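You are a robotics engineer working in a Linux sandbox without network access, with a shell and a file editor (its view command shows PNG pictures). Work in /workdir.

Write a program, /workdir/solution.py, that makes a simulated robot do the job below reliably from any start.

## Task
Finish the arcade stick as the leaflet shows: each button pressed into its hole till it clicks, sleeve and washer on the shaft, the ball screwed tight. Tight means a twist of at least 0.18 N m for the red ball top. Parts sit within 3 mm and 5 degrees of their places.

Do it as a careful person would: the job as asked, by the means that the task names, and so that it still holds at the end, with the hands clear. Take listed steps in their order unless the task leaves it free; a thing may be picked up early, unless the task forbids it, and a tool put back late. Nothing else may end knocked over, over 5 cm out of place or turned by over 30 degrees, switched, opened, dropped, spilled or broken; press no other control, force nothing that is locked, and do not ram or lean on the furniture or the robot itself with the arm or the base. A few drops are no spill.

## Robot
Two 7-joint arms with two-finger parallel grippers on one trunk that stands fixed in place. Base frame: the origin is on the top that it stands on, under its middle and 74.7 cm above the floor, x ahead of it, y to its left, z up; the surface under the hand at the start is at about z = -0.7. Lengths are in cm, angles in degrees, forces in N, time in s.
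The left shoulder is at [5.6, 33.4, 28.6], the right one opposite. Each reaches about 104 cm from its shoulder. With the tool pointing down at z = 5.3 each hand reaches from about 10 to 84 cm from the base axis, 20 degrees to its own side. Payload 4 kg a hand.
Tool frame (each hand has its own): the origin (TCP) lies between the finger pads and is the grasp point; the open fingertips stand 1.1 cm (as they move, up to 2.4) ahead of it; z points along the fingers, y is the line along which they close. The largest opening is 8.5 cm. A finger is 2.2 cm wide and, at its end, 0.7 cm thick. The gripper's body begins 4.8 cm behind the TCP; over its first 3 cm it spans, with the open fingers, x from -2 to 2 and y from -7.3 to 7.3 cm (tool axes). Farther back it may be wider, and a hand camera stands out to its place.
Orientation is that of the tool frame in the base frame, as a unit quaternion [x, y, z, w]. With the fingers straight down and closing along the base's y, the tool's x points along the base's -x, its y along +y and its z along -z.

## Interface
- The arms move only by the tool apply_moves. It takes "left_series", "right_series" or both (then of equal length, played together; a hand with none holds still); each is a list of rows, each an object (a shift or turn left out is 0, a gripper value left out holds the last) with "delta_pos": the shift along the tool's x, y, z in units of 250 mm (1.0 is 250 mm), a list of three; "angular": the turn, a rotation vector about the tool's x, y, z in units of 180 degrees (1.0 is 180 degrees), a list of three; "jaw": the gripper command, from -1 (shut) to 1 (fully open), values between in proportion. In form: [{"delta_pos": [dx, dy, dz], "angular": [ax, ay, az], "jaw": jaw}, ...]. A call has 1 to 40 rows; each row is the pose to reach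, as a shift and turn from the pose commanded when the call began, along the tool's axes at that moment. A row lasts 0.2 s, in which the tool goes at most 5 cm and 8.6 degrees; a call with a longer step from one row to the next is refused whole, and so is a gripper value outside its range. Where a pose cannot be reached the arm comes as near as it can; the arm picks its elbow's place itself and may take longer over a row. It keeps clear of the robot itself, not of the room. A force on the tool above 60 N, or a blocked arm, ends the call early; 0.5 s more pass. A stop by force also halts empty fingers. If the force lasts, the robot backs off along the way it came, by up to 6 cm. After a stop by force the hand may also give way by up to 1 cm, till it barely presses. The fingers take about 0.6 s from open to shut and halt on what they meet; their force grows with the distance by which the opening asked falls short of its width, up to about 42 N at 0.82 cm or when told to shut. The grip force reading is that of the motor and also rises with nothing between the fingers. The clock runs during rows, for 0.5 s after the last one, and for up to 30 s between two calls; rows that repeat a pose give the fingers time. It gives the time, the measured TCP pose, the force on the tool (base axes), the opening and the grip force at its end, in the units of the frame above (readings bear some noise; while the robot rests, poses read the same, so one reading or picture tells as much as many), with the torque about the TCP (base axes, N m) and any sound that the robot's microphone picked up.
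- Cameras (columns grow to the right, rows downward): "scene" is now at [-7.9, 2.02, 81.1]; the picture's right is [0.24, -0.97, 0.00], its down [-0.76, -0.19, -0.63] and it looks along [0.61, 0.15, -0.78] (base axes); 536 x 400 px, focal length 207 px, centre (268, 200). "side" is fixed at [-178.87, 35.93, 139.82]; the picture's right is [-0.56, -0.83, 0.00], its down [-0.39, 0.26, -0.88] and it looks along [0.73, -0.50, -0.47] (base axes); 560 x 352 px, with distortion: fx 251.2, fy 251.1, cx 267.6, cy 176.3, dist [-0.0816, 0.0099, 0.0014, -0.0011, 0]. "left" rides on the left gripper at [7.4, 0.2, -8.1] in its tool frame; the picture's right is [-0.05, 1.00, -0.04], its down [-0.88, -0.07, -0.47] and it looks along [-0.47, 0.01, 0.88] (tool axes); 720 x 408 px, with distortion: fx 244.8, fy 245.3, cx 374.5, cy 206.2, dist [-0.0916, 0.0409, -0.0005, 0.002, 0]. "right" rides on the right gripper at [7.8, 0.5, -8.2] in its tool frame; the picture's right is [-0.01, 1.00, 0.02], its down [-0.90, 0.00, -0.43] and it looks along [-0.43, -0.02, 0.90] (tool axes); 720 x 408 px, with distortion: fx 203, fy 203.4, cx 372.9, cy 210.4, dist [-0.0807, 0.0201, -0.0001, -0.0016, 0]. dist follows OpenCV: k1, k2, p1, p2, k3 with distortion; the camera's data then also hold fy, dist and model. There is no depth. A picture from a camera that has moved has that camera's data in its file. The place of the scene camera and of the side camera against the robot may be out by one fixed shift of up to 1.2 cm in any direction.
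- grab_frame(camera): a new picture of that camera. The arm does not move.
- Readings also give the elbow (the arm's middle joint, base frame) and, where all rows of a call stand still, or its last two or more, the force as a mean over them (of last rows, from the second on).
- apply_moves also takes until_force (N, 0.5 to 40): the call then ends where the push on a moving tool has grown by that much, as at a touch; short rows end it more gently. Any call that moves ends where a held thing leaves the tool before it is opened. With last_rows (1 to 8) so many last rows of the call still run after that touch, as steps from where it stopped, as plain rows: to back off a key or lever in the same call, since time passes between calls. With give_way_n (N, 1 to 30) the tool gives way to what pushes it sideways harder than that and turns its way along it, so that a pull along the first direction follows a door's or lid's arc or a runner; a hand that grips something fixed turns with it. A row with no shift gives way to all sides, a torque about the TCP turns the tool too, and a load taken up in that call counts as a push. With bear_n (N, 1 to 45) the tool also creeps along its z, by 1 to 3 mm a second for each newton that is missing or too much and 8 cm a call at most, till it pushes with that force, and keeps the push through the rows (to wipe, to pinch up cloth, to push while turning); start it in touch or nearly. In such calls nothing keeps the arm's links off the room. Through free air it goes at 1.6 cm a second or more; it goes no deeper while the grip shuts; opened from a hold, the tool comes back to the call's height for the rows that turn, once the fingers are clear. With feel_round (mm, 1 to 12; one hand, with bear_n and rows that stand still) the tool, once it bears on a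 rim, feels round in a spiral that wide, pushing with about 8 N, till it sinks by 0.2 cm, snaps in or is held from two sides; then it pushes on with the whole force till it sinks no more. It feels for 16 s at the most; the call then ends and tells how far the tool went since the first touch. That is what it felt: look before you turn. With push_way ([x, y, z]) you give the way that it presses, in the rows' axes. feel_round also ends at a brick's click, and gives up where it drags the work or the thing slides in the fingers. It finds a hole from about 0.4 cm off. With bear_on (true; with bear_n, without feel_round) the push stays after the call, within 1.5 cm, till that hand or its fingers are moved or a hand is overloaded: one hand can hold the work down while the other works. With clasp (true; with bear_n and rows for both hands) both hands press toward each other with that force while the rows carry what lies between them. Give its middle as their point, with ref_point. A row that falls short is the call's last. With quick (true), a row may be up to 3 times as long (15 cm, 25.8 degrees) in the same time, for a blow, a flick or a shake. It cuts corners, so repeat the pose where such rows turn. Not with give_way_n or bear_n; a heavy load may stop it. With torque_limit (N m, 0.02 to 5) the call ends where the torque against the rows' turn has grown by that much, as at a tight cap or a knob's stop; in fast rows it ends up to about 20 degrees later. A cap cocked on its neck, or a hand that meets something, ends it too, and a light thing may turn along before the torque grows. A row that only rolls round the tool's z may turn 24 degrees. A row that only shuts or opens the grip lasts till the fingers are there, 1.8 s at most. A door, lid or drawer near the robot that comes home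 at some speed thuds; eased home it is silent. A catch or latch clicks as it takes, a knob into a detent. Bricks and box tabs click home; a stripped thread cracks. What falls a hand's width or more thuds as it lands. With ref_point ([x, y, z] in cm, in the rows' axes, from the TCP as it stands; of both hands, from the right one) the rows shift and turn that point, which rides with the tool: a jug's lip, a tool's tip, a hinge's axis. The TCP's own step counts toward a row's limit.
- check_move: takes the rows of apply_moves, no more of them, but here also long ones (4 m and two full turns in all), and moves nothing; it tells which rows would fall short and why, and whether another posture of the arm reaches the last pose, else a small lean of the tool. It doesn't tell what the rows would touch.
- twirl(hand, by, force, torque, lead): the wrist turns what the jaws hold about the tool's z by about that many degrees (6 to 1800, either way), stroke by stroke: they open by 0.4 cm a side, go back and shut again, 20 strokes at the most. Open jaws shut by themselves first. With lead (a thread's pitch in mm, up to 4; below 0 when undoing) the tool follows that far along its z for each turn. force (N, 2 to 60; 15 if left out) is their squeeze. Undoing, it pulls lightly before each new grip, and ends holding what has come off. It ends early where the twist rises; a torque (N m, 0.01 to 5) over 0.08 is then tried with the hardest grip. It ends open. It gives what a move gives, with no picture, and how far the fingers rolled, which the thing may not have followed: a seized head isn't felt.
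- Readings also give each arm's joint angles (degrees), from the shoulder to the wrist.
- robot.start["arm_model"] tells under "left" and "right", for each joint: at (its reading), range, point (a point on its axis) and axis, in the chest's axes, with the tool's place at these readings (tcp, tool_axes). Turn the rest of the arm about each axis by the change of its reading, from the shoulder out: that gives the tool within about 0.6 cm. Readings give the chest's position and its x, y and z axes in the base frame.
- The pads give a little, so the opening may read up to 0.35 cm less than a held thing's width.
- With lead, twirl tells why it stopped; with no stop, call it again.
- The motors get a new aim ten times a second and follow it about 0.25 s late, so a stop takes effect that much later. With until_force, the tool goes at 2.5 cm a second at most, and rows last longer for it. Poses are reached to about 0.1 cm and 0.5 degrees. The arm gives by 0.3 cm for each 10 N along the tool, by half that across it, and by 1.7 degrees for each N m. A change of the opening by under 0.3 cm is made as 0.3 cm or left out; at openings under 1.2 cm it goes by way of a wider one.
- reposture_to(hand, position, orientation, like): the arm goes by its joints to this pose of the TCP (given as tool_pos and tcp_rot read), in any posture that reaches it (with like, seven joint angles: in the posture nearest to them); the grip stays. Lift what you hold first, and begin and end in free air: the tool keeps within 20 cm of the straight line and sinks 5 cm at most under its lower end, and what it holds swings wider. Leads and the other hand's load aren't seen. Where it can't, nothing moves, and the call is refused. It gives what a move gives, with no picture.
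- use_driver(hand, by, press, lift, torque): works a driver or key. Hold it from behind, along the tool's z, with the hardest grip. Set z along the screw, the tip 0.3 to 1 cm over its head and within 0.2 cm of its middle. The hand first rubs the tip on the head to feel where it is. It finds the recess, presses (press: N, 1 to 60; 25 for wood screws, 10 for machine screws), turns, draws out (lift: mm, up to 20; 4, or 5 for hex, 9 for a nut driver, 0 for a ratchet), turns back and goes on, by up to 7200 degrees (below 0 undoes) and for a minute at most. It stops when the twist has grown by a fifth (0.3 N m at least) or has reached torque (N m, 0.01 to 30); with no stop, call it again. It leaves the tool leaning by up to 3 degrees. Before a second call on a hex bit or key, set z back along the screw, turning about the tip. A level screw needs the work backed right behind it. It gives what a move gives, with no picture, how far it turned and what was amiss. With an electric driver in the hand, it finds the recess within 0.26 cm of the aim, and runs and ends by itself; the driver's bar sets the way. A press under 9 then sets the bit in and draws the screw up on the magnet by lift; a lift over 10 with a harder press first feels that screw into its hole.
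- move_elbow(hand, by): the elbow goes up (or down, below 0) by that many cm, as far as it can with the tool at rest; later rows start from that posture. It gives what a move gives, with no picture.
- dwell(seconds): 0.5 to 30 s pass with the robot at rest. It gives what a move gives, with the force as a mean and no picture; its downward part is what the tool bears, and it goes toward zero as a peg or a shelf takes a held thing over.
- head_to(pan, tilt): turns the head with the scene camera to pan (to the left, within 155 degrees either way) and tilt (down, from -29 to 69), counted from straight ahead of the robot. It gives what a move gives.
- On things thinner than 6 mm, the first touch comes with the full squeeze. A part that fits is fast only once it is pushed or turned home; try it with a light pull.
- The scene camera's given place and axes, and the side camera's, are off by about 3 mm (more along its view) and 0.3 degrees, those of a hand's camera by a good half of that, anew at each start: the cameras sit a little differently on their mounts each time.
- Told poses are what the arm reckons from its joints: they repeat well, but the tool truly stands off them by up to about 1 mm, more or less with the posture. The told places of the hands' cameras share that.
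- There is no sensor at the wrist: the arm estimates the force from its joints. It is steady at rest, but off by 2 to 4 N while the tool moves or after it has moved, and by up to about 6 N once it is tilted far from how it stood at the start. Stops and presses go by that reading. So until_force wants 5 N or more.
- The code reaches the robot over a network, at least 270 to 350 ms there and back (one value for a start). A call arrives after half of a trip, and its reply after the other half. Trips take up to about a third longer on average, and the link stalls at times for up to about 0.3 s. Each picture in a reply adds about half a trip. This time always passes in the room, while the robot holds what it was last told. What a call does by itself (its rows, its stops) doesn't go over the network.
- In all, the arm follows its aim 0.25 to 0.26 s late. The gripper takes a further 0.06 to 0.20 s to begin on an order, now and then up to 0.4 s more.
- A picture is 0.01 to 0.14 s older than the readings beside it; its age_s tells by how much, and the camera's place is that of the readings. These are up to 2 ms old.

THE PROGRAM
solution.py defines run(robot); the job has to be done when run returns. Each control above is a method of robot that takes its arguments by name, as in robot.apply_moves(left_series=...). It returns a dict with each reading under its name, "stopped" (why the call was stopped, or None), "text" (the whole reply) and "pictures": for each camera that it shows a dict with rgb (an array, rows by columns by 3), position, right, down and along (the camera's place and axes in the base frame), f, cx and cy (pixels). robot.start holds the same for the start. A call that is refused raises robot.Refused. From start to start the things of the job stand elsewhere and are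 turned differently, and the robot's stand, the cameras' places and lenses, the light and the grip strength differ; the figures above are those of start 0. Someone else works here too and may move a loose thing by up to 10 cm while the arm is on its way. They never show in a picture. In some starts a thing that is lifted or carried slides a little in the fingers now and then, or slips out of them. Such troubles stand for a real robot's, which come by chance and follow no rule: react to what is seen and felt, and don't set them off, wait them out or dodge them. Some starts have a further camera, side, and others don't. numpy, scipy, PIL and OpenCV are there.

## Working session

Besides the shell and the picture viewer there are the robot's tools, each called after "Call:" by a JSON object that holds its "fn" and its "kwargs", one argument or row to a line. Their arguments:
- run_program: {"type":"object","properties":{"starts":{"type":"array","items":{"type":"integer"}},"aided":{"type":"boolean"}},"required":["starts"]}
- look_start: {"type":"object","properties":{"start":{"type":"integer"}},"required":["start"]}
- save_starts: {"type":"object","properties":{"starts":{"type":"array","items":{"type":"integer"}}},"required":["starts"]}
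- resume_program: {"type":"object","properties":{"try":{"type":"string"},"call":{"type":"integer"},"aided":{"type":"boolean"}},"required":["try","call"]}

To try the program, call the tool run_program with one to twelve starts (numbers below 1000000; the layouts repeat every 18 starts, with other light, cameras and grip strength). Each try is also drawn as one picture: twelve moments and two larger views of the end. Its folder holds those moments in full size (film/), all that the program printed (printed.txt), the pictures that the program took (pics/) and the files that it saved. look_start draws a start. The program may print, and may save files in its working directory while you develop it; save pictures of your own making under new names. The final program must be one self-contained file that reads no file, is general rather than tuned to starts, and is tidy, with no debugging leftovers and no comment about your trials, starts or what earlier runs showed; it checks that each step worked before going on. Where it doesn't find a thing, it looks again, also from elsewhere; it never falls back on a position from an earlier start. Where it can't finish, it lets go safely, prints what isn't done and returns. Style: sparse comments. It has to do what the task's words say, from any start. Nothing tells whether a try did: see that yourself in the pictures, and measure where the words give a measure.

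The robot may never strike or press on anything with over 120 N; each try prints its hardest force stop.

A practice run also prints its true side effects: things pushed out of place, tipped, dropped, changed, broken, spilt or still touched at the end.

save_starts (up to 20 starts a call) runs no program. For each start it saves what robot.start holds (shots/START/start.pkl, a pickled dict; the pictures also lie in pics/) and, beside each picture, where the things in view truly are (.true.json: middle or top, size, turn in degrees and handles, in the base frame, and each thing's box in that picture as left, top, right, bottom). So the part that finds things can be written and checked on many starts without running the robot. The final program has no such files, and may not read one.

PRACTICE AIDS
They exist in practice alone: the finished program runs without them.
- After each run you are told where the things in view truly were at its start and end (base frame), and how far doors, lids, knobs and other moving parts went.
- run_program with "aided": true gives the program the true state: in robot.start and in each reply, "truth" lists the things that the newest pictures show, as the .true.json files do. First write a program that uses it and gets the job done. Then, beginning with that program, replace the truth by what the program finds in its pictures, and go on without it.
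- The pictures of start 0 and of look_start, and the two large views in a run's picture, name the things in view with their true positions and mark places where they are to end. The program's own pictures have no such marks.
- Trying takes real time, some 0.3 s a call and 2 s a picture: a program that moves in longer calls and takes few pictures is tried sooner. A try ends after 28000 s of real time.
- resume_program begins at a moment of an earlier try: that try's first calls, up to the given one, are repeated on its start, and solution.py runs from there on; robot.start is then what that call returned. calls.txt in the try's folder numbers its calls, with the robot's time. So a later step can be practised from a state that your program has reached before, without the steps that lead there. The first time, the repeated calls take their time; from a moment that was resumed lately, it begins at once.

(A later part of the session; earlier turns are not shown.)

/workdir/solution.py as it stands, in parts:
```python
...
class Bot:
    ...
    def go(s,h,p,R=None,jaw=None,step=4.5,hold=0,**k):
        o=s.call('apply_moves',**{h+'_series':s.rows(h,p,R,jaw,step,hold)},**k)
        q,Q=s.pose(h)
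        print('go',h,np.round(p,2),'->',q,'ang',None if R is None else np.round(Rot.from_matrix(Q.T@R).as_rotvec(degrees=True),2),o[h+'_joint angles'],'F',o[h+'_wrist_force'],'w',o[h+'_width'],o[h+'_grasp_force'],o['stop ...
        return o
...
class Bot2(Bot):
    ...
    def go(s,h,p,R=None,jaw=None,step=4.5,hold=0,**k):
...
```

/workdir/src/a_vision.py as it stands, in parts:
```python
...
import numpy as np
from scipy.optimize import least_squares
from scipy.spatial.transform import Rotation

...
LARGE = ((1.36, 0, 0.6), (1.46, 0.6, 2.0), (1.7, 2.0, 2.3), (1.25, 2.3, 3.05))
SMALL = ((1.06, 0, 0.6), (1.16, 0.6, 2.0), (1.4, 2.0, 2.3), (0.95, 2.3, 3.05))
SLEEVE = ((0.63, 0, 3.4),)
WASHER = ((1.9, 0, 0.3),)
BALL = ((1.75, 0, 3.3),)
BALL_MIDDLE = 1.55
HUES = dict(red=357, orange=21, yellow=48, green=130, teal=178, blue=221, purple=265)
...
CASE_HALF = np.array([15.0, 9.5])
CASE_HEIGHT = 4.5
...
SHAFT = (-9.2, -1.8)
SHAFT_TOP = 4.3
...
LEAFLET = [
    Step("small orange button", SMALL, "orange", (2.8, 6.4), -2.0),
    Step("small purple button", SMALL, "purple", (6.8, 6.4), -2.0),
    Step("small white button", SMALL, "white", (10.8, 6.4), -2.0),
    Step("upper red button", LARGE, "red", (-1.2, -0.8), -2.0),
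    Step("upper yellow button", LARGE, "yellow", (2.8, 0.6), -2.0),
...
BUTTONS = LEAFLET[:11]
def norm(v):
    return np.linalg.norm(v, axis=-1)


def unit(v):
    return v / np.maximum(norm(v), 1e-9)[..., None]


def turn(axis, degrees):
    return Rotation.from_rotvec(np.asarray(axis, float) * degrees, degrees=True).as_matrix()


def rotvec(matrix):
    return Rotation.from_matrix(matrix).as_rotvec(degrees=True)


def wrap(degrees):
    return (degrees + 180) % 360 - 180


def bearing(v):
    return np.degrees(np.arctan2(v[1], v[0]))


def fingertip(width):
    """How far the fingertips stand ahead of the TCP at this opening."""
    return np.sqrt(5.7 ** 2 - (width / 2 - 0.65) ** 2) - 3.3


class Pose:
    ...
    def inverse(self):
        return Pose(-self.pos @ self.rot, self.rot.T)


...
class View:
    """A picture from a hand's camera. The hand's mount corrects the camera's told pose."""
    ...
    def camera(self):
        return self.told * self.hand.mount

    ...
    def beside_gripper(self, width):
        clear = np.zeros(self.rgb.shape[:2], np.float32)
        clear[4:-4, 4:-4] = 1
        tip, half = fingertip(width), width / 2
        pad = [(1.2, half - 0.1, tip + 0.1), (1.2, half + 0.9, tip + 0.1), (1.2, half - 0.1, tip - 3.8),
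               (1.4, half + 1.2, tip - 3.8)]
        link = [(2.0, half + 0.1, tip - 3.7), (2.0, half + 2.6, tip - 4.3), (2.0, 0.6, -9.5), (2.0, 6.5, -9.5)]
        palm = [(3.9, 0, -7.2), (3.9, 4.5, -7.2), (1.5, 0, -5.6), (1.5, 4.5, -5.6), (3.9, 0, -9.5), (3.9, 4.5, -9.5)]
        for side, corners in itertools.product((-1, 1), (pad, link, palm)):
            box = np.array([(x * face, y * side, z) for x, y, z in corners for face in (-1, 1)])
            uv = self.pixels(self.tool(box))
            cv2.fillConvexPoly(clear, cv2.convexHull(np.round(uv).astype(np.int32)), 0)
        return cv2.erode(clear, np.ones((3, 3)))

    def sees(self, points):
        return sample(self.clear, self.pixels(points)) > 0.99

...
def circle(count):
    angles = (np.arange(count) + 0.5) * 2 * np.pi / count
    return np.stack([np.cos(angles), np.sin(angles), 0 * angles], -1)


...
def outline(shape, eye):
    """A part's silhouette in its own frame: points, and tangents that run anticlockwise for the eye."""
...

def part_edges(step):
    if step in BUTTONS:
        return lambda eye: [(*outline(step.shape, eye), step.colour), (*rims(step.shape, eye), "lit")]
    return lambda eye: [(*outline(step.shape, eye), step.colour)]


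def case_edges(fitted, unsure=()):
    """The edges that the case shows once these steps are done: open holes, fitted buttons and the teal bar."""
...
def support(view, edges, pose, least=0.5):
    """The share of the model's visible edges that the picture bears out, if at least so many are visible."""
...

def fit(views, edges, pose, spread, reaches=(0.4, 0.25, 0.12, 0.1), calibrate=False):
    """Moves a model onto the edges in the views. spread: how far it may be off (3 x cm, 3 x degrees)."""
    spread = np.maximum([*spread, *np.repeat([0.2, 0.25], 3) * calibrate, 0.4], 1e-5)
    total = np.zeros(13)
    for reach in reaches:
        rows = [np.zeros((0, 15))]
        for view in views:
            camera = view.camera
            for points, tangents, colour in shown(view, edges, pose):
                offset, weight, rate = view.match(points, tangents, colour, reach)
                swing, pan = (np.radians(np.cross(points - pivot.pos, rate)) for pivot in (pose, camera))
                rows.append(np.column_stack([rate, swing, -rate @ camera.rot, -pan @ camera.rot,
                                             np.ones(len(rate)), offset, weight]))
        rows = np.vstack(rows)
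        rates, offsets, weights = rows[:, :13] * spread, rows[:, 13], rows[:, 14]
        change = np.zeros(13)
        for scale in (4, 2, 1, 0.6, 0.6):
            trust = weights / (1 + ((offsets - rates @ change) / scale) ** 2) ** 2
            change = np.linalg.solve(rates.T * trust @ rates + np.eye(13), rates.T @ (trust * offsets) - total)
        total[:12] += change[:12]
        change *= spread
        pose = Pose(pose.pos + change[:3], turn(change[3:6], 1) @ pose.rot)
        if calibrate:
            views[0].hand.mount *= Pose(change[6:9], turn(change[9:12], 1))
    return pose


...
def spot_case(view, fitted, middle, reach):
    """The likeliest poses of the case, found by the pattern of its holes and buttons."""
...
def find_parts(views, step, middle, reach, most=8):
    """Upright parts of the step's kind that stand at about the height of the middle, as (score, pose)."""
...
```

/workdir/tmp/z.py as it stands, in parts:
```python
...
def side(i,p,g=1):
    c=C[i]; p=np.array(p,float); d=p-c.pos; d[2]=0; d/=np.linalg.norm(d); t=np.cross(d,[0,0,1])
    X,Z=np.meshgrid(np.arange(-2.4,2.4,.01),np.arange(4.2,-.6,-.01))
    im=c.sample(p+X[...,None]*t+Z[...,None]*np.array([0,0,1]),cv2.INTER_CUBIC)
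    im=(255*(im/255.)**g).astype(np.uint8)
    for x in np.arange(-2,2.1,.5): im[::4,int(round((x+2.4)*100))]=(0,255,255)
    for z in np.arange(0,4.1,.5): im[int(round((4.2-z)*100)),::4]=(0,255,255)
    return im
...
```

```bash
cd /workdir; python3 - <<'E'
p='src/a_vision.py'; s=open(p).read()
s=s.replace('''    return lambda eye: [(*outline(step.shape, eye), step.colour)]
''','''    if step.shape is SLEEVE:
        bore = circle(14) * SLEEVE_BORE + SLEEVE[0][2] * Z, np.cross(Z, circle(14)), "black"
        return lambda eye: [(*outline(step.shape, eye), step.colour)] + [bore] * bool(unit(eye)[2] > 0.6)
    return lambda eye: [(*outline(step.shape, eye), step.colour)]
''').replace("SLEEVE = ((0.63, 0, 3.4),)","SLEEVE = ((0.62, 0, 3.4),)\nSLEEVE_BORE = 0.38").replace("from scipy.optimize import least_squares\n","")
s=s.replace("pad = [(1.2, half - 0.1, tip + 0.1), (1.2, half + 0.9, tip + 0.1), (1.2, half - 0.1, tip - 3.8),\n               (1.4, half + 1.2, tip - 3.8)]","pad = [(1.1, half, tip), (1.1, half + 0.75, tip), (1.1, half, tip - 3.8), (1.4, half + 1.2, tip - 3.8)]")
open(p,'w').write(s)
E
cat > src/b_hand.py <<'E'


class Mishap(Exception):
    """Something did not go as it should; the step may be tried again."""


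def facing(yaw, lean=0):
    """Fingers down, the camera's side at this bearing, the tips leaned toward that side."""
    return turn(Z, yaw) @ turn(Y, -lean) @ np.diag([1.0, -1.0, -1.0])


def yaw_of(tool):
    return bearing(tool.rot[:, 1]) + 90


def gripper_points(width):
    """Points on the outside of the gripper and its camera, in the tool's frame."""
    tip, half = fingertip(width), width / 2
    rows = [(1.1, half, tip), (1.1, half + 0.7, tip), (1.1, half + 0.8, tip - 1.2), (1.1, half + 0.9, tip - 2.4),
            (1.9, half + 0.3, tip - 3.7), (1.9, half + 2.4, tip - 4.0), (2.0, half + 3.5, -6.5), (4.0, 4.0, -7.5),
            (4.6, 3.0, -13), (4.6, 3.0, -18)]
    points = [(x * k, y * side, z) for x, y, z in rows for k in (-1, 0, 1) for side in (-1, 1)]
    return np.array(points + [(x, y, z) for x, z in ((6, -8.0), (10, -6.5)) for y in (-3, 0, 3)])


class Hand:
    def __init__(self, robot, name):
        self.robot, self.name, self.reading = robot, name, robot.start
        self.side = 1 if name == "left" else -1
        model = robot.start["arm_model"][name]
        joints = np.array(model["point"])[[1, 3, 5]]
        self.shoulder = joints[0] @ np.array(robot.start["chest axes"]) + robot.start["chest position"]
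        self.links = norm(np.diff([*joints, model["tcp"]], axis=0))
        self.aim, self.mount = self.tool, Pose()
        self.heard = ""

    @property
    def tool(self):
        rot = Rotation.from_quat(self.reading[self.name + "_tcp_rot"])
        return Pose(self.reading[self.name + "_tool_pos"], rot.as_matrix())

    @property
    def width(self):
        return self.reading[self.name + "_width"]

    @property
    def force(self):
        return np.array(self.reading[self.name + "_wrist_force"])

    def call(self, control, **arguments):
        reply = getattr(self.robot, control)(**arguments)
        if self.name + "_tool_pos" in reply:
            self.reading = reply
        self.heard += str(reply.get("heard", ""))
        dev_call(self, control, arguments, reply)  #D
        return reply

    def look(self):
        picture = self.call("grab_frame", camera=self.name)["pictures"][self.name]
        return View(picture, self, self.tool, self.width)

    def outward(self, point):
        return bearing(point - self.shoulder)

    def twist(self, tool):
        """How far the tool is rolled from the middle of the wrist's range."""
        return wrap(yaw_of(tool) - self.outward(tool.pos))

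    def posture(self, tool):
        """The joint angles for this pose, with the elbow up."""
        upper, fore, last = self.links
        reach = tool.pos - last * tool.rot[:, 2] - self.shoulder
        cosine = (norm(reach) ** 2 - upper ** 2 - fore ** 2) / (2 * upper * fore)
        elbow = np.arccos(np.clip(cosine, -1, 1))
        shoulder = np.arccos(unit(reach)[2]) - np.arctan2(fore * np.sin(elbow), upper + fore * np.cos(elbow))
        forearm = np.append(unit(reach[:2]) * np.sin(shoulder + elbow), np.cos(shoulder + elbow))
        bends = np.degrees([shoulder, 0, elbow - max(cosine - 1, 0), 0, np.arccos(forearm @ tool.rot[:, 2])])
        return np.array([-bearing(reach), *bends, -self.twist(tool)])

    def strain(self, tool):
        """0 for an easy pose, over 1 for one that the arm should not be asked for."""
        _, shoulder, _, elbow, _, wrist, roll = self.posture(tool)
        excess = [(shoulder - 62) / 16, (48 - elbow) / 24, (elbow - 126) / 16, (wrist - 98) / 15,
                  (abs(roll) - 70) / 80]
        return (np.maximum(excess, 0) ** 2).sum()

    def within_reach(self, tool):
        """The nearest pose at this height, in line with the shoulder, that leaves the elbow some room."""
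        out = turn(Z, self.outward(tool.pos))[:, 0]
        for shift in sorted(range(-60, 20), key=abs):
            if 30 < self.posture(tool + shift * out)[3] < 138:
                return tool + shift * out
        raise Mishap("a place is out of reach")

    def path(self, start, end, stride):
        """Poses from start to end, a row apart; the tool rolls the way that the wrist allows."""
        yaws = [self.outward(pose.pos) + self.twist(pose) for pose in (start, end)]
        return self.sweep(start, end, yaws[1] - yaws[0], stride)

    @staticmethod
    def sweep(start, end, roll, stride):
        tilt = rotvec(turn(Z, -roll) @ end.rot @ start.rot.T)
        rows = max(norm(end.pos - start.pos) / stride, np.hypot(roll, norm(tilt)) / 8, 1)
        shares = np.linspace(0, 1, int(np.ceil(rows)) + 1)[1:]
        return [Pose(start.pos + k * (end.pos - start.pos), turn(Z, k * roll) @ turn(tilt, k) @ start.rot)
                for k in shares]

    def play(self, poses, width=None, **options):
        """Plays poses as rows and keeps track of the commanded pose. Gives the reason of a stop, or None."""
        for first in range(0, len(poses), 40):
            chunk, rows = poses[first:first + 40], []
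            for pose in chunk:
                shift = self.aim.inverse() * pose
                rows.append(dict(delta_pos=(shift.pos / 25).tolist(), angular=(rotvec(shift.rot) / 180).tolist()))
                if width is not None:
                    rows[-1]["jaw"] = float(np.clip(width / 4.25 - 1, -1, 1))
            reply = self.call("apply_moves", **{self.name + "_series": rows}, **options)
            short = any("out of reach" in key for key in reply)
            self.aim = chunk[-1]
            if reply["stopped"] or short or "bear_n" in options:
                self.aim += (self.tool.pos[2] - self.aim.pos[2]) * Z
                if norm(self.aim.pos - self.tool.pos) > 0.15 or "feel_round" in options or not options:
                    self.aim = self.tool
            if reply["stopped"]:
                return reply["stopped"]
        return None

    def move(self, *goals, width=None, stride=4.0, rest=0):
        """Moves through free air."""
        poses = [pose for leg in zip((self.aim,) + goals, goals) for pose in self.path(*leg, stride)]
        stopped = self.play(poses + poses[-1:] * rest, width)
        if stopped:
            raise Mishap(stopped)
        if norm(self.tool.pos - self.aim.pos) > 0.08 or norm(rotvec(self.tool.rot.T @ self.aim.rot)) > 0.4:
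            self.aim = self.tool

    def lower(self, goal, stride=0.2):
        """Goes gently to the goal, or till something is touched."""
        return self.play(self.path(self.aim, goal, stride), until_force=7)

    def bear(self, force, rows=5, **options):
        """Presses straight down with this force."""
        if self.aim.rot[2, 2] > -0.998:
            options["push_way"] = (-self.aim.rot[2]).tolist()
        return self.play([self.aim] * rows, bear_n=force, **options)

    def grip(self, width):
        self.play([self.aim] * 2, width)

    def unwind(self, height):
        """Rises, rolls the wrist to the middle of its range, and brings the elbow up."""
        high = self.aim + max(height - self.aim.pos[2], 0) * Z
        goal = Pose(high.pos, facing(self.outward(high.pos)))
        roll = self.side * self.reading[self.name + "_joint angles"][6]
        roll += wrap(-self.twist(high) - roll)
        self.play(self.path(self.aim, high, 4.0) + self.sweep(high, goal, roll, 4.0))
        like = self.posture(goal) * [self.side, 1, 1, 1, 1, 1, self.side]
        try:
            self.call("reposture_to", hand=self.name, position=goal.pos.tolist(), like=like.tolist(),
                      orientation=Rotation.from_matrix(goal.rot).as_quat().tolist())
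        except self.robot.Refused:
            self.call("move_elbow", hand=self.name, by=10)
        self.aim = self.tool
E
cat > src/c_job.py <<'E'


HIGH = 34.0
TRAY_FLOOR = 0.5
WASHER_STAND = 1.3
# Where a part is taken: the height above its foot, and how far ahead of the TCP that point then lies.
GRASP = {LARGE: (2.2, 1.7), SMALL: (2.2, 1.7), SLEEVE: (2.5, 1.5), WASHER: (0.15, 1.75), BALL: (BALL_MIDDLE, 1.25)}
# The height of the foot above the panel where a part meets its place, and where it is let go.
ENTRY = {LARGE: (0, -1.05), SMALL: (0, -1.05), SLEEVE: (SHAFT_TOP, 0.3), WASHER: (SHAFT_TOP, 0.7),
         BALL: (SHAFT_TOP, 4.0)}
PITCH = 0.1
TIGHT = 0.4


def kind(step):
    return step.shape, step.colour


def diameter(step):
    return 2 * max(step.shape)[0]


def opening(step):
    return diameter(step) + 1.2


def crowding(gap):
    return (max(0.9 - gap, 0) / 0.5) ** 2


class Job:
    def __init__(self, robot):
        self.hands = [Hand(robot, name) for name in ("left", "right")]
        self.case = None
        self.done = []
        self.surveys = []
        self.loose = []
        self.emptied = []

    @property
    def table(self):
        return self.case.pos[2] - CASE_HEIGHT if self.case else -0.3

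    @property
    def fitted(self):
        return [step for step in self.done if step in BUTTONS]

    @property
    def wanted(self):
        return list({kind(step): step for step in LEAFLET if step not in self.done}.values())

    def place_of(self, step, height):
        return self.case([*step.place, height])

    def beyond_case(self, points):
        """The level distance of points from the case; below 0 over it."""
        over = np.abs(self.case.inverse()(points)[..., :2]) - CASE_HALF
        return norm(np.maximum(over, 0)) + np.minimum(over.max(-1), 0)

    def posts(self, but=None):
        """All that stands up from the trays and the panel, as rows of x, y, top and radius."""
        shaft = (1.8, 7.3) if LEAFLET[-2] in self.done else (0.7, SHAFT_TOP)
        rows = [(*self.case([*SHAFT, shaft[1]]), shaft[0])]
        standing = [(step, self.place_of(step, step.seat)) for step in self.fitted] + self.loose
        for step, foot in standing:
            rows += [(*(foot + (top + 0.15) * Z), radius) for radius, _, top in step.shape[-2:]]
        rows = np.array(rows)
        return rows if but is None else rows[norm(rows[:, :2] - but[:2]) > 1.8]

    def gap(self, tool, width, posts):
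        """The least distance of the gripper from the case's sides and from the posts."""
        points = tool(gripper_points(width))
        aside = norm(points[:, None, :2] - posts[:, :2]) - posts[:, 3]
        case = np.maximum(self.beyond_case(points), 3 * (points[:, 2] - self.case.pos[2]))
        return np.maximum(aside, 2 * (points[:, 2:] - posts[:, 2])).min(initial=case.min())

    def park(self, hand):
        yaw = 35 * hand.side
        goal = Pose([*(hand.shoulder + 45 * turn(Z, yaw)[:, 0])[:2], HIGH], facing(yaw))
        if norm(goal.pos - hand.aim.pos) > 2:
            clear = hand.aim + max(self.table + 15 - hand.aim.pos[2], 0) * Z
            high = Pose([*hand.aim.pos[:2], HIGH], facing(yaw_of(hand.aim)))
            hand.move(clear, hand.within_reach(high), goal)

    def travel(self, hand, goal, width=None, load=0.0):
        """Goes up, across and down to the goal. load: how far a held part hangs below the TCP."""
        for other in self.hands:
            if other is not hand:
                self.park(other)
        start, height = hand.aim, HIGH
        if self.case:
            posts, line = self.posts(), np.linspace(start.pos[:2], goal.pos[:2], 40)
            near = norm(posts[:, None, :2] - line).min(1) < posts[:, 3] + 5.5
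            height = posts[near, 2].max(initial=self.case.pos[2]) + 1.2 + max(load, 2.8)
        height = max(height, start.pos[2], goal.pos[2])
        up, over = (pose + (height - pose.pos[2]) * Z for pose in (start, goal))
        way = [up, over, goal]
        if height > self.table + 18:
            low = [pose + max(self.table + 15 - pose.pos[2], 0) * Z for pose in (start, goal)]
            way = [low[0], hand.within_reach(up), hand.within_reach(over), low[1], goal]
        if width is not None and way[0].pos[2] > start.pos[2] + 1:
            hand.move(way.pop(0))
        hand.move(*way, width=width, stride=2.2 if load else 4.0)

    def view_from(self, hand, point, twist=0, aside=0):
        """A picture with the open hand at the point, or as near to it as the arm gets."""
        rot = facing(hand.outward(point) + twist)
        self.travel(hand, hand.within_reach(Pose(point + aside * rot[:, 1], rot)), 8.5)
        return hand.look()

    def survey(self, hand, point):
        """Two pictures of the table from either side of the point."""
        views = [self.view_from(hand, point, aside=side * hand.side * point[2] / 4) for side in (-1, 1)]
        self.surveys.append(views)
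        return views

    def nearest_hand(self, point):
        return min(self.hands, key=lambda hand: norm(point - hand.shoulder))

    def stations(self):
        """Places from which the whole table within reach is seen."""
        left, right = self.hands
        for hand, ahead, aside in ((left, 48, 14), (left, 30, 20), (right, 66, 24), (right, 52, 10), (right, 55, 45),
                                   (left, 64, 8), (left, 32, 0), (left, 40, 45), (right, 35, 30)):
            yield hand, np.array([ahead, aside * hand.side, HIGH])

    def seek_case(self, view, unsure=()):
        """Looks for the case anywhere in the picture."""
        edges, slack = case_edges(self.fitted, unsure), 0.0 if self.case else 1.0
        middle = np.array([*view.tool.pos[:2], self.table + CASE_HEIGHT])
        for pose in spot_case(view, self.fitted, middle, 40):
            pose = fit([view], edges, pose, (1, 1, slack, 0, 0, 5), (0.7, 0.5, 0.3, 0.15, 0.1))
            log("seek_case", pose.pos, support(view, edges, pose, 0.6))  #D
            if support(view, edges, pose, 0.6) > 0.55:
                self.case = pose
                return True
        return False

    def find_case(self, hand=None, unsure=()):
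        """Finds the case from above its last known place, or else from anywhere over the table."""
        if hand:
            for twist in (0, 60, -60):
                if self.seek_case(self.view_from(hand, self.case.pos + 19 * Z, twist), unsure):
                    return
        for hand, point in self.stations():
            if any(self.seek_case(view, unsure) for view in self.survey(hand, point)[::-1]):
                return
        raise Mishap("the case is nowhere to be seen")

    def track_case(self, view, unsure=()):
        """Corrects the case's pose by a picture. False if it isn't where it was."""
        edges = case_edges(self.fitted, unsure)
        pose = fit([view], edges, self.case, (0.3, 0.3, 0, 0, 0, 0.3), (0.3, 0.2, 0.1))
        log("track_case", pose.pos - self.case.pos, rotvec(pose.rot @ self.case.rot.T)[2], support(view, edges, pose, 0.15))  #D
        if support(view, edges, pose, 0.15) < 0.45:
            return False
        self.case = pose
        return True

    def calibrate(self, hand):
        """Finds how the camera sits on the hand, from the case seen three ways and a touch on its panel."""
        edges = case_edges([])
        for _ in range(4):
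            views = []
            for twist, height in ((-85, 14), (85, 14), (0, 9)):
                views.append(self.view_from(hand, self.case.pos + height * Z, twist))
            hand.mount = Pose()
            pose = fit(views, edges, self.case, (1, 1, 1, 0, 0, 5), (0.7, 0.5, 0.3, 0.15, 0.1, 0.1), True)
            log("calibrate", pose.pos, [support(view, edges, pose, 0.3) for view in views], hand.mount.pos, rotvec(hand.mount.rot))  #D
            if min(support(view, edges, pose, 0.3) for view in views) > 0.6:
                self.case = pose
                spot = pose([-2.5, 2.8, fingertip(0)])
                self.travel(hand, Pose(spot + 1.2 * Z, facing(hand.outward(spot))), 0)
                if self.track_case(hand.look()):
                    hand.lower(hand.aim + -2.2 * Z, 0.12)
                    log("touch", hand.tool.pos[2] - fingertip(0))  #D
                    hand.bear(8)
                    error = (hand.tool.pos[2] - spot[2]) * Z
                    log("touch", hand.tool.pos[2] - fingertip(0), error[2])  #D
                    hand.move(hand.aim + 3 * Z)
                    if norm(error) < 0.9:
                        self.case += error
                        hand.mount *= Pose(error @ views[0].camera.rot)
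                        return
            hand.mount = Pose()
            self.find_case(hand)
        raise Mishap("the camera of the %s hand could not be calibrated" % hand.name)

    def sightings(self, step, views, middle=None, reach=30, least=0.45):
        """Loose parts of the step's kind in the views."""
        if middle is None:
            middle = [*views[-1].tool.pos[:2], self.table + (WASHER_STAND if step.shape is WASHER else TRAY_FLOOR)]
        found = find_parts(views, step, np.array(middle), reach)
        return [(score, pose) for score, pose in found
                if score > least and (self.beyond_case(pose.pos) > 0.4 or pose.pos[2] > self.case.pos[2] - 0.7)]

    def take_stock(self):
        """Finds the coloured parts from high up, then takes closer pictures of each group of them."""
        coloured = [step for step in self.wanted if step.colour in HUES]
        found = []
        for index, station in enumerate(self.stations()):
            views = self.surveys[index] if index < len(self.surveys) else self.survey(*station)
            found += [(step, pose.pos) for step in coloured for _, pose in self.sightings(step, views, least=0.55)]
            if {step for step, _ in found} == set(coloured) and index >= 2:
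                break
        self.loose = found
        log("stock", [(step.name, foot) for step, foot in found])  #D

    def look_closer(self, hand):
        feet = np.array([foot for _, foot in self.loose if self.nearest_hand(foot) is hand])
        if len(feet):
            self.survey(hand, np.median(feet, 0) + 18 * Z)

    def prepare(self):
        for hand in self.hands:
            hand.unwind(HIGH)
        self.find_case()
        self.take_stock()
        for hand in self.hands:
            self.calibrate(hand)
            self.look_closer(hand)

    def place_pose(self, hand, step, held, height):
        """The cheapest tool pose that brings a held part's foot to this height over its place, and its cost."""
        posts, goal = self.posts(but=self.place_of(step, 0)), self.place_of(step, ENTRY[step.shape][1])
        options = []
        for twist in range(-130, 131, 5):
            tool = Pose(goal, turn(Z, hand.outward(goal) + twist)) * held.inverse()
            tool += max(self.case.pos[2] + 0.3 - tool(gripper_points(diameter(step)))[:, 2].min(), 0) * Z
            cost = 2 * hand.strain(tool + 3 * Z) + crowding(self.gap(tool, diameter(step) + 0.5, posts))
            options.append((cost + abs(twist) / 400, tool))
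        cost, tool = min(options, key=lambda option: option[0])
        return cost, tool + (self.case.pos[2] + height - (tool * held).pos[2]) * Z

    def plan(self, step, part, hands=None):
        """The hand and the tool pose that take a standing part best, with its place in mind."""
        height, ahead = GRASP[step.shape]
        posts, options = self.posts(but=part.pos), []
        for lean, hand in itertools.product((0, 10, -10, 18, -18, 26, 34), hands or self.hands):
            penalty = abs(lean) / 25 + 0.3 * bool(lean) + 0.4 * (hand.aim.pos[2] > HIGH - 1)
            if options and penalty > min(option[0] for option in options):
                continue
            held = Pose(height * Z - ahead * facing(0, lean)[:, 2], facing(0, lean)).inverse()
            penalty += self.place_pose(hand, step, held, 0)[0]
            for twist in range(-130, 131, 5):
                tool = Pose(part.pos, turn(Z, hand.outward(part.pos) + twist)) * held.inverse()
                strain = max(hand.strain(tool), hand.strain(tool + 6 * Z))
                cost = 2 * strain + crowding(self.gap(tool, opening(step), posts)) + abs(twist) / 400
                options.append((cost + penalty, hand, tool))
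        cost, hand, tool = min(options, key=lambda option: option[0])
        log("plan", hand.name, cost, "twist", hand.twist(tool), "z", tool.rot[:, 2], "gap", self.gap(tool, opening(step), posts), "strain", hand.strain(tool))  #D
        return hand, tool

    def is_kind(self, step, views, part):
        """Whether no part of another shape fits the pictures better."""
        def score(shape):
            edges = part_edges(step._replace(shape=shape))
            pose = fit(views, edges, part, (0.5, 0.5, 0.2, 0, 0, 0))
            return sum(support(view, edges, pose) for view in views)
        rivals = [shape for shape in (LARGE, SMALL, BALL) if shape is not step.shape and step.colour != "black"]
        log("is_kind", score(step.shape), [score(shape) for shape in rivals])  #D
        return all(score(shape) < score(step.shape) for shape in rivals)

    def approach(self, step, part):
        """Looks at a part from above and from just over it. Gives the hand, its grip and the part, or None."""
        edges = part_edges(step)
        for _ in range(4):
            hand, grip = self.plan(step, part)
            hover = hand.within_reach(grip + 8 * Z + -2.5 * turn(Z, yaw_of(grip))[:, 0])
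            self.travel(hand, hover, opening(step))
            above = hand.look()
            found = self.sightings(step, [above], part.pos, 2.5, 0.4)
            log("above", [(score, pose.pos) for score, pose in found])  #D
            if not found:
                return None
            part = found[0][1]
            self.loose = [entry for entry in self.loose if norm(entry[1] - part.pos) > 8 or not above.sees(entry[1])]
            self.loose += [(other, pose.pos) for other in self.wanted
                           for _, pose in self.sightings(other, [above], part.pos, 8, 0.5)]
            hand, grip = self.plan(step, part, [hand])
            near = grip + 3.2 * Z
            hand.move(near + (hover.pos[2] - near.pos[2]) * Z, near)
            views = [above, hand.look()]
            seen = fit(views, edges, part, (0.5, 0.5, 0.5, 0, 0, 0))
            log("near", seen.pos, seen.pos - part.pos, [support(view, edges, seen) for view in views], dev_truth(step, seen))  #D
            if min(support(view, edges, seen) for view in views) > 0.4:
                return (hand, grip + (seen.pos - part.pos), seen) if self.is_kind(step, views, seen) else None
        return None

    def candidates(self, step):
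        """Where the part may be: by the pictures at hand, then by new ones."""
        found = [(score + 0.2 * (views[0].tool.pos[2] < HIGH - 3), pose) for views in self.surveys
                 for score, pose in self.sightings(step, views)]
        log("candidates", [(score, pose.pos) for score, pose in found])  #D
        tried = []
        for _, pose in sorted(found, key=lambda entry: -entry[0]):
            if len(tried) < 3 and all(norm(pose.pos - foot) > 1.5 for foot in self.emptied + tried):
                tried.append(pose.pos)
                yield pose
                for _, moved in self.sightings(step, self.survey(self.nearest_hand(pose.pos), pose.pos + 20 * Z))[:1]:
                    yield moved
        for station in self.stations():
            for _, pose in self.sightings(step, self.survey(*station), least=0.5)[:2]:
                yield pose

    def fetch(self, step):
        """Takes the part. Gives the hand and the part's pose in the tool's frame."""
        for guess in self.candidates(step):
            found = self.approach(step, guess)
            if found:
                break
        else:
            raise Mishap("it is nowhere to be seen")
        hand, grip, part = found
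        hand.move(grip + 2.6 * Z)
        if hand.lower(grip, 0.5) and hand.tool.pos[2] > grip.pos[2] + 0.2:
            raise Mishap("the fingers met something beside it")
        held = hand.tool.inverse() * Pose(part.pos, turn(Z, yaw_of(grip)))
        held.pos[1] = 0
        hand.grip(0)
        self.emptied.append(part.pos)
        self.loose = [entry for entry in self.loose if norm(entry[1] - part.pos) > 2]
        if abs(hand.width - diameter(step)) > 0.22:
            raise Mishap("the fingers closed to %.2f cm" % hand.width)
        self.see_held(step, hand.look(), held)  #D
        return hand, held

    def see_held(self, step, view, held):
        """The pose of the held part in the tool's frame, as the picture shows it."""
        def edges(eye):
            return [group for group in part_edges(step)(eye) if group[2] != "lit"]
        pose = fit([view], edges, view.tool * held, (0.3, 0.3, 0.02, 0, 0, 0))
        seen = view.tool.inverse() * pose
        log("held", held.pos, "seen", seen.pos - held.pos, support(view, edges, pose, 0.2), dev_truth(step, view.tool * held, view.tool.rot))  #D
        return seen

    def insert(self, step, hand, held):
        """Brings the held part into its hole or onto the shaft, and lets it go."""
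        entry, release = ENTRY[step.shape]
        load = hand.tool.pos[2] - (hand.tool * held).pos[2]
        hand.move(hand.aim + 1.5 * Z, stride=0.5)
        self.travel(hand, self.place_pose(hand, step, held, entry + 1.6)[1], load=load)
        for attempt in range(3):
            view = hand.look()
            self.see_held(step, view, held)
            if not self.track_case(view):
                raise Mishap("the case has been moved")
            start = self.place_pose(hand, step, held, entry + 0.4)[1]
            hand.move(start, stride=0.6)
            goal = start + (release - entry - 0.4) * Z
            goal += max(self.case.pos[2] + 0.3 - goal(gripper_points(hand.width))[:, 2].min(), 0) * Z
            hand.lower(goal)
            if hand.tool.pos[2] > goal.pos[2] + 0.25:
                log("blocked", hand.tool.pos - goal.pos, hand.force)  #D
                hand.lower(goal)
            if hand.tool.pos[2] < goal.pos[2] + 0.25:
                break
            log("blocked again", hand.tool.pos - goal.pos, hand.force)  #D
            hand.look()  #D
            hand.move(start + 1.2 * Z)
        else:
            raise Mishap("it would not go in")
        if step.shape is BALL:
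            self.start_thread(hand, held)
        hand.grip(hand.width + 0.6)
        hand.move(hand.aim + (3.2 if step in BUTTONS else 5.5) * Z, stride=1.2)

    def start_thread(self, hand, held):
        hand.bear(8)
        log("ball rests", (hand.tool * held).pos[2] - self.case.pos[2])  #D
        axis, start = Pose((hand.aim * held).pos), hand.aim + -0.15 * Z
        hand.play([axis * Pose(rot=turn(Z, -angle)) * axis.inverse() * start for angle in range(6, 91, 6)])

    def seen_at(self, step, views, slack):
        """How well the pictures show the part at its place, and how far above its seat."""
        edges, seat = part_edges(step), Pose(self.place_of(step, step.seat))
        if step in BUTTONS:
            edges = part_edges(step._replace(shape=step.shape[-2:]))
        pose = fit(views, edges, seat, (0.03, 0.03, slack, 0, 0, 0))
        score = np.mean([support(view, edges, pose) for view in views])
        log("seen_at", score, pose.pos - seat.pos, dev_truth(step, seat))  #D
        return score, pose.pos[2] - seat.pos[2]

    def press(self, step, hand):
        """Presses the button with shut fingers, harder each time, till it clicks."""
        top = self.place_of(step, step.seat + 3.3)
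        tool = Pose(top - fingertip(0) * hand.aim.rot[:, 2], hand.aim.rot)
        hand.grip(0)
        hand.move(tool + 0.6 * Z, stride=1.0)
        hand.heard = ""
        hand.lower(tool + -0.3 * Z)
        for force in (18, 30, 45):
            log("press", hand.tool.pos[2] - tool.pos[2], hand.force, hand.heard)  #D
            if "snap" not in hand.heard:
                hand.bear(force, 7)
        log("pressed", hand.tool.pos[2] - tool.pos[2], hand.force, hand.heard)  #D
        hand.move(tool + 3 * Z, stride=1.5)
        if "snap" not in hand.heard:
            raise Mishap("it did not click")

    def screw(self, step, hand):
        middle = self.place_of(step, ENTRY[BALL][1] + sum(GRASP[BALL]))
        tool = Pose(middle, facing(hand.outward(middle)))
        hand.move(tool + 5.5 * Z, width=opening(step))
        hand.move(tool, stride=1.2)
        hand.grip(0)
        hand.bear(6)
        turned = 0
        while turned < 8 * 360:
            reply = hand.call("twirl", hand=hand.name, by=720, force=20, torque=TIGHT, lead=10 * PITCH)
            hand.aim = hand.tool
            turned += reply.get("fingers rolled", 720)
            log("twirl", turned, hand.tool.pos - middle, reply["stopped"], hand.heard)  #D
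            if reply["stopped"]:
                break
        hand.move(hand.aim + 5.5 * Z, stride=1.2)
        self.seen_at(step, [hand.look()], 0.5)
        hand.unwind(self.table + 22)

    def install(self, step):
        log("=====", step.name)  #D
        hand, held = self.fetch(step)
        self.insert(step, hand, held)
        score, height = self.seen_at(step, [hand.look()], 0.5)
        if score < 0.3:
            raise Mishap("it is not seen at its place")
        if step in BUTTONS:
            self.press(step, hand)
        elif step.shape is BALL:
            self.screw(step, hand)
        self.done.append(step)


def run(robot):
    job = Job(robot)
    dev_start(job)  #D
    try:
        job.prepare()
        for step in LEAFLET:
            job.install(step)
    except (Mishap, robot.Refused) as mishap:
        print("Stopped: %s. Not done: %s." % (mishap, ", ".join(s.name for s in LEAFLET if s not in job.done)))
        for hand in job.hands:  #D
            if hand.aim.pos[2] < 25:  #D
                hand.look(); hand.play([hand.aim + Z * 4, hand.aim + Z * 8]); hand.look()  #D
    for hand in job.hands:
        job.park(hand)
    dev_end(job)  #D
E
cat > src/d_dev.py <<'E'


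import pickle as _pk, time as _tm
np.set_printoptions(precision=2, suppress=True, linewidth=250)
_D = dict(n=0, t=0, truth=None, views=[], job=None, t0=_tm.time())


def _f(a):
    if isinstance(a, (float, np.floating)): return "%.2f" % a
    if isinstance(a, (list, tuple, np.ndarray)): return "[" + " ".join(_f(b) for b in a) + "]"
    return str(a)


def log(*a):
    with open("log.txt", "a") as f: f.write("%d %.0fs " % (_D["n"], _D["t"]) + " ".join(_f(b) for b in a) + "\n")


def dev_start(job):
    _D["job"] = job


def dev_end(job):
    print("done", len(job.done), "sim %.0f real %.0f cpu %.0f calls %d" % (_D["t"], _tm.time() - _D["t0"], _tm.process_time(), _D["n"]))


def dev_call(hand, control, args, reply):
    _D["n"] += 1; _D["t"] = reply.get("time", _D["t"]); job = _D["job"]
    if control == "grab_frame":
        _D["truth"] = reply.get("truth")
        pic = {k: v for k, v in reply["pictures"][hand.name].items() if k != "rgb"}
        P = lambda p: p and (p.pos, p.rot)
        with open("views.pkl", "ab") as f:
            _pk.dump(dict(n=_D["n"], hand=hand.name, pic=pic, tool=P(hand.tool), width=hand.width, mount=P(hand.mount), case=P(job.case), done=len(job.done), truth=_D["truth"]), f)
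        return
    o = {k: v for k, v in args.items() if "series" not in k and k not in ("position", "orientation", "hand")}
    with open("moves.txt", "a") as f:
        f.write(" ".join(_f(b) for b in (_D["n"], _D["t"], hand.name[0], control[:5], len(args.get(hand.name + "_series", [])), hand.tool.pos, "yaw %.0f" % yaw_of(hand.tool), "F", hand.force, "w", hand.width, [int(j) for j in hand.reading[hand.name + "_joint angles"]], o or "", reply["stopped"] or "", reply.get("heard", ""), [k for k in reply if "reach" in k] or "")) + "\n")
    if reply.get("heard", "snap") != "snap" or any("reach" in k for k in reply) or (reply["stopped"] and not o):
        log("EVENT", reply["stopped"], reply.get("heard", ""), [k for k in reply if "reach" in k], hand.tool.pos)


def dev_truth(step, pose, rot=np.eye(3)):
    name = {SLEEVE: "shaft sleeve", WASHER: "dust washer", BALL: "red ball top"}.get(step.shape) or ("large " if step.shape is LARGE else "small ") + step.colour + " button"
    T = [t for t in _D["truth"] or [] if t["name"] == name]
    if not T: return ""
    h = {SLEEVE: 1.7, WASHER: .15}.get(step.shape, 1.65)
    t = min(T, key=lambda t: norm(t["centre"] - pose(h * Z)))
    return "TRUTH-est " + _f((t["centre"] - pose(h * Z)) @ rot) + " " + " ".join("%s %s" % (k, _f(v)) for k, v in t.items() if k not in ("name", "centre", "box", "yaw"))
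E
cat > dev/build.py <<'E'
import sys
final='final' in sys.argv
s=''.join(open('/workdir/src/'+f).read() for f in ('a_vision.py','b_hand.py','c_job.py'))
if final: s=''.join(l for l in s.splitlines(True) if not l.rstrip().endswith('#D'))
else: s+=open('/workdir/src/d_dev.py').read()+''.join(open(f).read() for f in sys.argv[1:])
open('/workdir/solution.py','w').write(s); compile(s,'solution.py','exec'); print(len(s.splitlines()),'lines')
E
sed -i 's/    if step in BUTTONS:\n        return lambda/XX/' src/a_vision.py; python3 - <<'E'
p='/workdir/src/a_vision.py'; s=open(p).read()
s=s.replace("def part_edges(step):\n    if step in BUTTONS:","def part_edges(step):\n    if len(step.shape) > 1:")
open(p,'w').write(s)
E
python3 dev/build.py; python3 - <<'E'
import sys,pickle; sys.path.insert(0,'/workdir')
from solution import *
class R: start=pickle.load(open('/workdir/shots/10/start.pkl','rb'))
S=pickle.load(open('/workdir/runs/009_start10/shots.pkl','rb'))
for i in (4,8,11,16):
    h=Hand(R,S[i]['cam']); h.reading=S[i]['read']; print(h.posture(h.tool),h.reading[h.name+'_joint angles'],h.strain(h.tool),yaw_of(h.tool))
E
```

```text
1090 lines
[37.17 49.53  0.   54.56  0.   76.17 92.93] [25.6, 52.3, -28.2, 54.1, 22.4, 78.3, 81.5] 0.0821843554653464 229.90228713278142
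[ 47.    20.14   0.   132.55   0.    27.03 -26.74] [41.0, 20.3, -5.9, 132.6, 5.0, 27.0, -31.0] 0.16776889477925427 -20.03569236851048
[-30.38  43.14   0.    67.16   0.    69.85  90.37] [36.4, 42.6, 12.7, 68.8, -8.9, 69.7, -83.9] 0.06481995707939266 -60.100909595939356
[-3.01 68.39  0.   28.98  0.   82.75  3.06] [1.4, 67.9, -4.7, 30.4, 4.2, 81.9, -3.7] 0.7875929525636355 -0.00011459155902571183
```

Call:
{"fn": "run_program", "kwargs": {
  "starts": [4,9],
  "aided": true
}}

```text
start 4: the program ran to its end; ended at 154 s after 67 calls; force stops 0; side effects: none; picture: runs/010_start4/film.png
truly, at the start (base frame, cm): arcade stick case middle [54.5, -7.9, 4.1], turned -123.0 degrees; shaft sleeve middle [70.7, -31.6, 1.9], turned 163.0 degrees; dust washer middle [74.1, -24.3, 1.1], turned -57.0 degrees; large red button middle [31.2, -4.4, 1.8], turned -77.0 degrees; large yellow button middle [27.6, 8.8, 1.8], turned 146.0 degrees; large green button middle [34.2, 13.2, 1.8], turned -101.0 degrees; large blue button middle [25.2, 3.1, 1.8], turned 166.0 degrees; large white button middle [37.9, 8.6, 1.8], turned 66.0 degrees; large red button middle [33.6, 2.1, 1.8], turned 156.0 degrees; large yellow button middle [48.6, 17.7, 1.3], turned 173.0 degrees; large green button middle [37.8, 18.0, 1.8], turned 119.0 degrees; small orange button middle [73.0, -14.4, 1.8], turned 33.0 degrees; small purple button middle [67.3, -17.9, 1.8], turned 80.0 degrees; small white button middle [65.4, -24.3, 1.8], turned -69.0 degrees; red ball top middle [76.2, -17.5, 1.8], turned 2.0 degrees; arcade stick leaflet middle [33.8, -30.9, 12.9], turned 147.0 degrees
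truly, at the end (base frame, cm): arcade stick case middle [54.5, -7.9, 4.1], turned -123.0 degrees; shaft sleeve middle [70.7, -31.6, 1.9], turned 163.0 degrees; dust washer middle [74.1, -24.3, 1.1], turned -57.0 degrees; large red button middle [31.2, -4.4, 1.8], turned -77.0 degrees; large yellow button middle [27.6, 8.8, 1.8], turned 146.0 degrees; large green button middle [34.2, 13.2, 1.8], turned -101.0 degrees; large blue button middle [25.2, 3.1, 1.8], turned 166.0 degrees; large white button middle [37.9, 8.6, 1.8], turned 66.0 degrees; large red button middle [33.6, 2.1, 1.8], turned 156.0 degrees; large yellow button middle [48.6, 17.7, 1.3], turned 173.0 degrees; large green button middle [37.8, 18.0, 1.8], turned 119.0 degrees; small orange button middle [73.0, -14.4, 1.8], turned 33.0 degrees; small purple button middle [67.3, -17.9, 1.8], turned 80.0 degrees; small white button middle [65.4, -24.3, 1.8], turned -69.0 degrees; red ball top middle [76.2, -17.5, 1.8], turned 2.0 degrees; arcade stick leaflet middle [33.8, -30.9, 12.9], turned 147.0 degrees
solution.py:399: RuntimeWarning: invalid value encountered in divide
  score = score + marks.sum(1) / np.maximum(shows.sum(1), 0.6 * len(points))
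Stopped: the camera of the left hand could not be calibrated. Not done: small orange button, small purple button, small white button, upper red button, upper yellow button, upper green button, upper blue button, lower white button, lower red button, lower yellow button, lower green button, sleeve, washer, ball top.
done 0 sim 154 real 136 cpu 9 calls 67

start 9: the program ran to its end; ended at 157 s after 67 calls; force stops 0; side effects: none; picture: runs/010_start9/film.png
truly, at the start (base frame, cm): arcade stick case middle [48.6, 9.4, 3.6], turned 141.0 degrees; shaft sleeve middle [59.5, -24.2, 1.4], turned -99.0 degrees; dust washer middle [67.2, -18.2, 0.6], turned 152.0 degrees; large red button middle [19.4, 22.4, 1.3], turned -10.0 degrees; large yellow button middle [12.6, 19.0, 1.3], turned -77.0 degrees; large green button middle [33.3, 24.4, 1.3], turned 24.0 degrees; large blue button middle [26.8, 33.5, 1.3], turned -145.0 degrees; large white button middle [24.6, 27.1, 1.3], turned 41.0 degrees; large red button middle [17.2, 13.8, 1.3], turned 139.0 degrees; large yellow button middle [27.8, 19.7, 1.3], turned 166.0 degrees; large green button middle [24.1, 17.0, 1.3], turned -79.0 degrees; small orange button middle [55.0, -15.7, 1.3], turned -28.0 degrees; small purple button middle [70.2, -10.5, 1.3], turned 27.0 degrees; small white button middle [62.4, -13.9, 1.3], turned 49.0 degrees; red ball top middle [73.8, -16.3, 1.3], turned 31.0 degrees; arcade stick leaflet middle [22.9, -19.3, 12.4], turned 134.0 degrees
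truly, at the end (base frame, cm): arcade stick case middle [48.6, 9.4, 3.6], turned 141.0 degrees; shaft sleeve middle [59.5, -24.2, 1.4], turned -99.0 degrees; dust washer middle [67.2, -18.2, 0.6], turned 152.0 degrees; large red button middle [19.4, 22.4, 1.3], turned -10.0 degrees; large yellow button middle [12.6, 19.0, 1.3], turned -77.0 degrees; large green button middle [33.3, 24.4, 1.3], turned 24.0 degrees; large blue button middle [26.8, 33.5, 1.3], turned -145.0 degrees; large white button middle [24.6, 27.1, 1.3], turned 41.0 degrees; large red button middle [17.2, 13.8, 1.3], turned 139.0 degrees; large yellow button middle [27.8, 19.7, 1.3], turned 166.0 degrees; large green button middle [24.1, 17.0, 1.3], turned -79.0 degrees; small orange button middle [55.0, -15.7, 1.3], turned -28.0 degrees; small purple button middle [70.2, -10.5, 1.3], turned 27.0 degrees; small white button middle [62.4, -13.9, 1.3], turned 49.0 degrees; red ball top middle [73.8, -16.3, 1.3], turned 31.0 degrees
solution.py:399: RuntimeWarning: invalid value encountered in divide
  score = score + marks.sum(1) / np.maximum(shows.sum(1), 0.6 * len(points))
Stopped: the camera of the left hand could not be calibrated. Not done: small orange button, small purple button, small white button, upper red button, upper yellow button, upper green button, upper blue button, lower white button, lower red button, lower yellow button, lower green button, sleeve, washer, ball top.
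done 0 sim 156 real 141 cpu 9 calls 67
```

```bash
cd /workdir; cut -c1-400 runs/010_start4/log.txt; head -20 runs/010_start4/moves.txt | cut -c1-200
```

```text
9 23s seek_case [54.69 -7.96 4.19] 0.76
26 61s stock [[lower red button [31.40 -4.47 0.14]] [lower red button [33.74 2.05 0.03]] [lower yellow button [48.79 17.71 -0.38]] [lower yellow button [27.80 8.79 0.10]] [lower green button [34.46 13.11 0.18]] [lower green button [37.98 17.95 0.17]] [upper blue button [25.35 3.00 0.10]] [ball top [33.80 2.07 0.32]] [ball top [31.38 -4.48 0.30]] [lower red button [31.37 -4.48 0.08]] [lower yellow 
33 85s calibrate [54.48 -7.89 4.17] [0.48 0.70 0.56] [0.01 0.11 0.05] [-0.10 -0.03 -0.02]
36 88s seek_case [54.59 -7.96 4.19] 0.58
42 104s calibrate [54.46 -7.88 4.19] [0.50 0.71 0.55] [0.02 0.12 0.05] [-0.11 0.03 -0.01]
45 108s seek_case [54.60 -7.97 4.19] 0.60
51 123s calibrate [54.49 -7.86 4.20] [0.50 0.70 0.55] [-0.03 0.10 0.05] [-0.17 0.06 0.01]
54 127s seek_case [54.60 -7.97 4.19] 0.59
60 142s calibrate [54.47 -7.87 4.20] [0.49 0.70 0.56] [-0.01 0.06 0.04] [-0.24 0.02 -0.01]
63 146s seek_case [54.58 -7.96 4.19] 0.59
1 5.00 l apply 21 [42.85 16.67 33.99] yaw -24 F [0.10 0.20 -1.20] w 8.50 [18 12 -7 85 1 81 0]    
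2 6.40 l repos 0 [42.85 16.66 34.00] yaw -25 F [0.20 -0.70 -1.20] w 8.50 [21 12 -2 85 0 81 0] {'like': [24.585541121868985, 12.941031863001577, 0.0, 85.53692067372934, 0.0, 81.52204746326908, -0.0]}  
3 11.60 r apply 22 [40.31 -21.96 35.73] yaw 18 F [0.30 0.10 1.10] w 8.50 [-13 9 -36 89 5 83 -5]    
4 14.30 r repos 0 [40.32 -21.97 35.72] yaw 19 F [0.90 0.10 1.10] w 8.50 [16 6 -1 90 0 83 0] {'like': [18.310770908309458, 7.166040606421364, 0.0, 89.51569615294576, 0.0, 83.31826324063289, 0.0]}   
5 17.80 r apply 12 [42.45 -59.32 34.05] yaw -35 F [-0.10 1.20 0.10] w 8.50 [-17 19 26 77 -8 84 9]    
6 20.10 l apply 7 [51.59 21.73 33.95] yaw -25 F [-0.30 -1.20 -1.00] w 8.50 [15 21 2 73 0 85 12]    
8 23.20 l apply 9 [44.41 6.29 34.02] yaw -25 F [0.50 0.80 -1.50] w 8.50 [33 21 -2 73 0 85 -10]    
10 28.20 l apply 10 [34.17 27.40 34.01] yaw -29 F [1.20 -1.00 -0.40] w 8.50 [16 -3 4 103 0 79 17]    
12 31.40 l apply 9 [25.80 12.58 33.98] yaw -29 F [1.10 0.30 -0.50] w 8.50 [29 -2 -14 103 0 79 -15]    
14 38.00 l apply 15 [42.93 59.23 34.09] yaw 35 F [0.20 -1.50 -1.70] w 8.50 [-14 20 32 77 -11 85 10]    
15 41.40 r apply 13 [66.32 -32.39 34.08] yaw 9 F [0.10 1.80 1.60] w 8.50 [3 44 11 34 -8 101 11]    
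17 44.50 r apply 9 [63.65 -15.89 33.96] yaw 9 F [0.20 0.50 -0.50] w 8.50 [19 43 10 35 -7 101 -4]    
19 48.60 r apply 7 [55.83 -17.61 34.09] yaw 27 F [-0.20 3.20 0.60] w 8.50 [21 29 8 60 -4 90 13]    
21 51.70 r apply 9 [48.19 -2.39 33.91] yaw 27 F [-0.40 1.40 -0.90] w 8.50 [39 29 5 61 -2 89 -7]    
23 57.90 r apply 17 [53.02 -53.33 34.01] yaw -13 F [-0.40 0.70 -0.50] w 8.50 [-10 28 24 63 -11 89 19]    
25 61.00 r apply 9 [56.90 -36.77 33.99] yaw -13 F [2.40 -0.90 -0.70] w 8.50 [7 28 21 64 -9 89 -1]    
27 66.40 r apply 9 [42.59 -59.20 34.04] yaw -35 F [1.00 -0.80 -0.30] w 8.50 [-14 20 31 77 -10 84 10]    
28 73.80 l apply 29 [54.76 -7.76 17.87] yaw 235 F [0.70 -1.50 -1.10] w 8.50 [35 51 -11 49 9 79 80]    
30 80.30 l apply 26 [54.63 -8.05 18.18] yaw 45 F [-0.10 -0.20 -1.20] w 8.50 [48 51 23 50 -18 80 -75]    
32 84.60 l apply 15 [54.67 -7.83 13.05] yaw -40 F [0.80 0.00 -0.10] w 8.50 [42 53 6 54 -5 72 3]    
```

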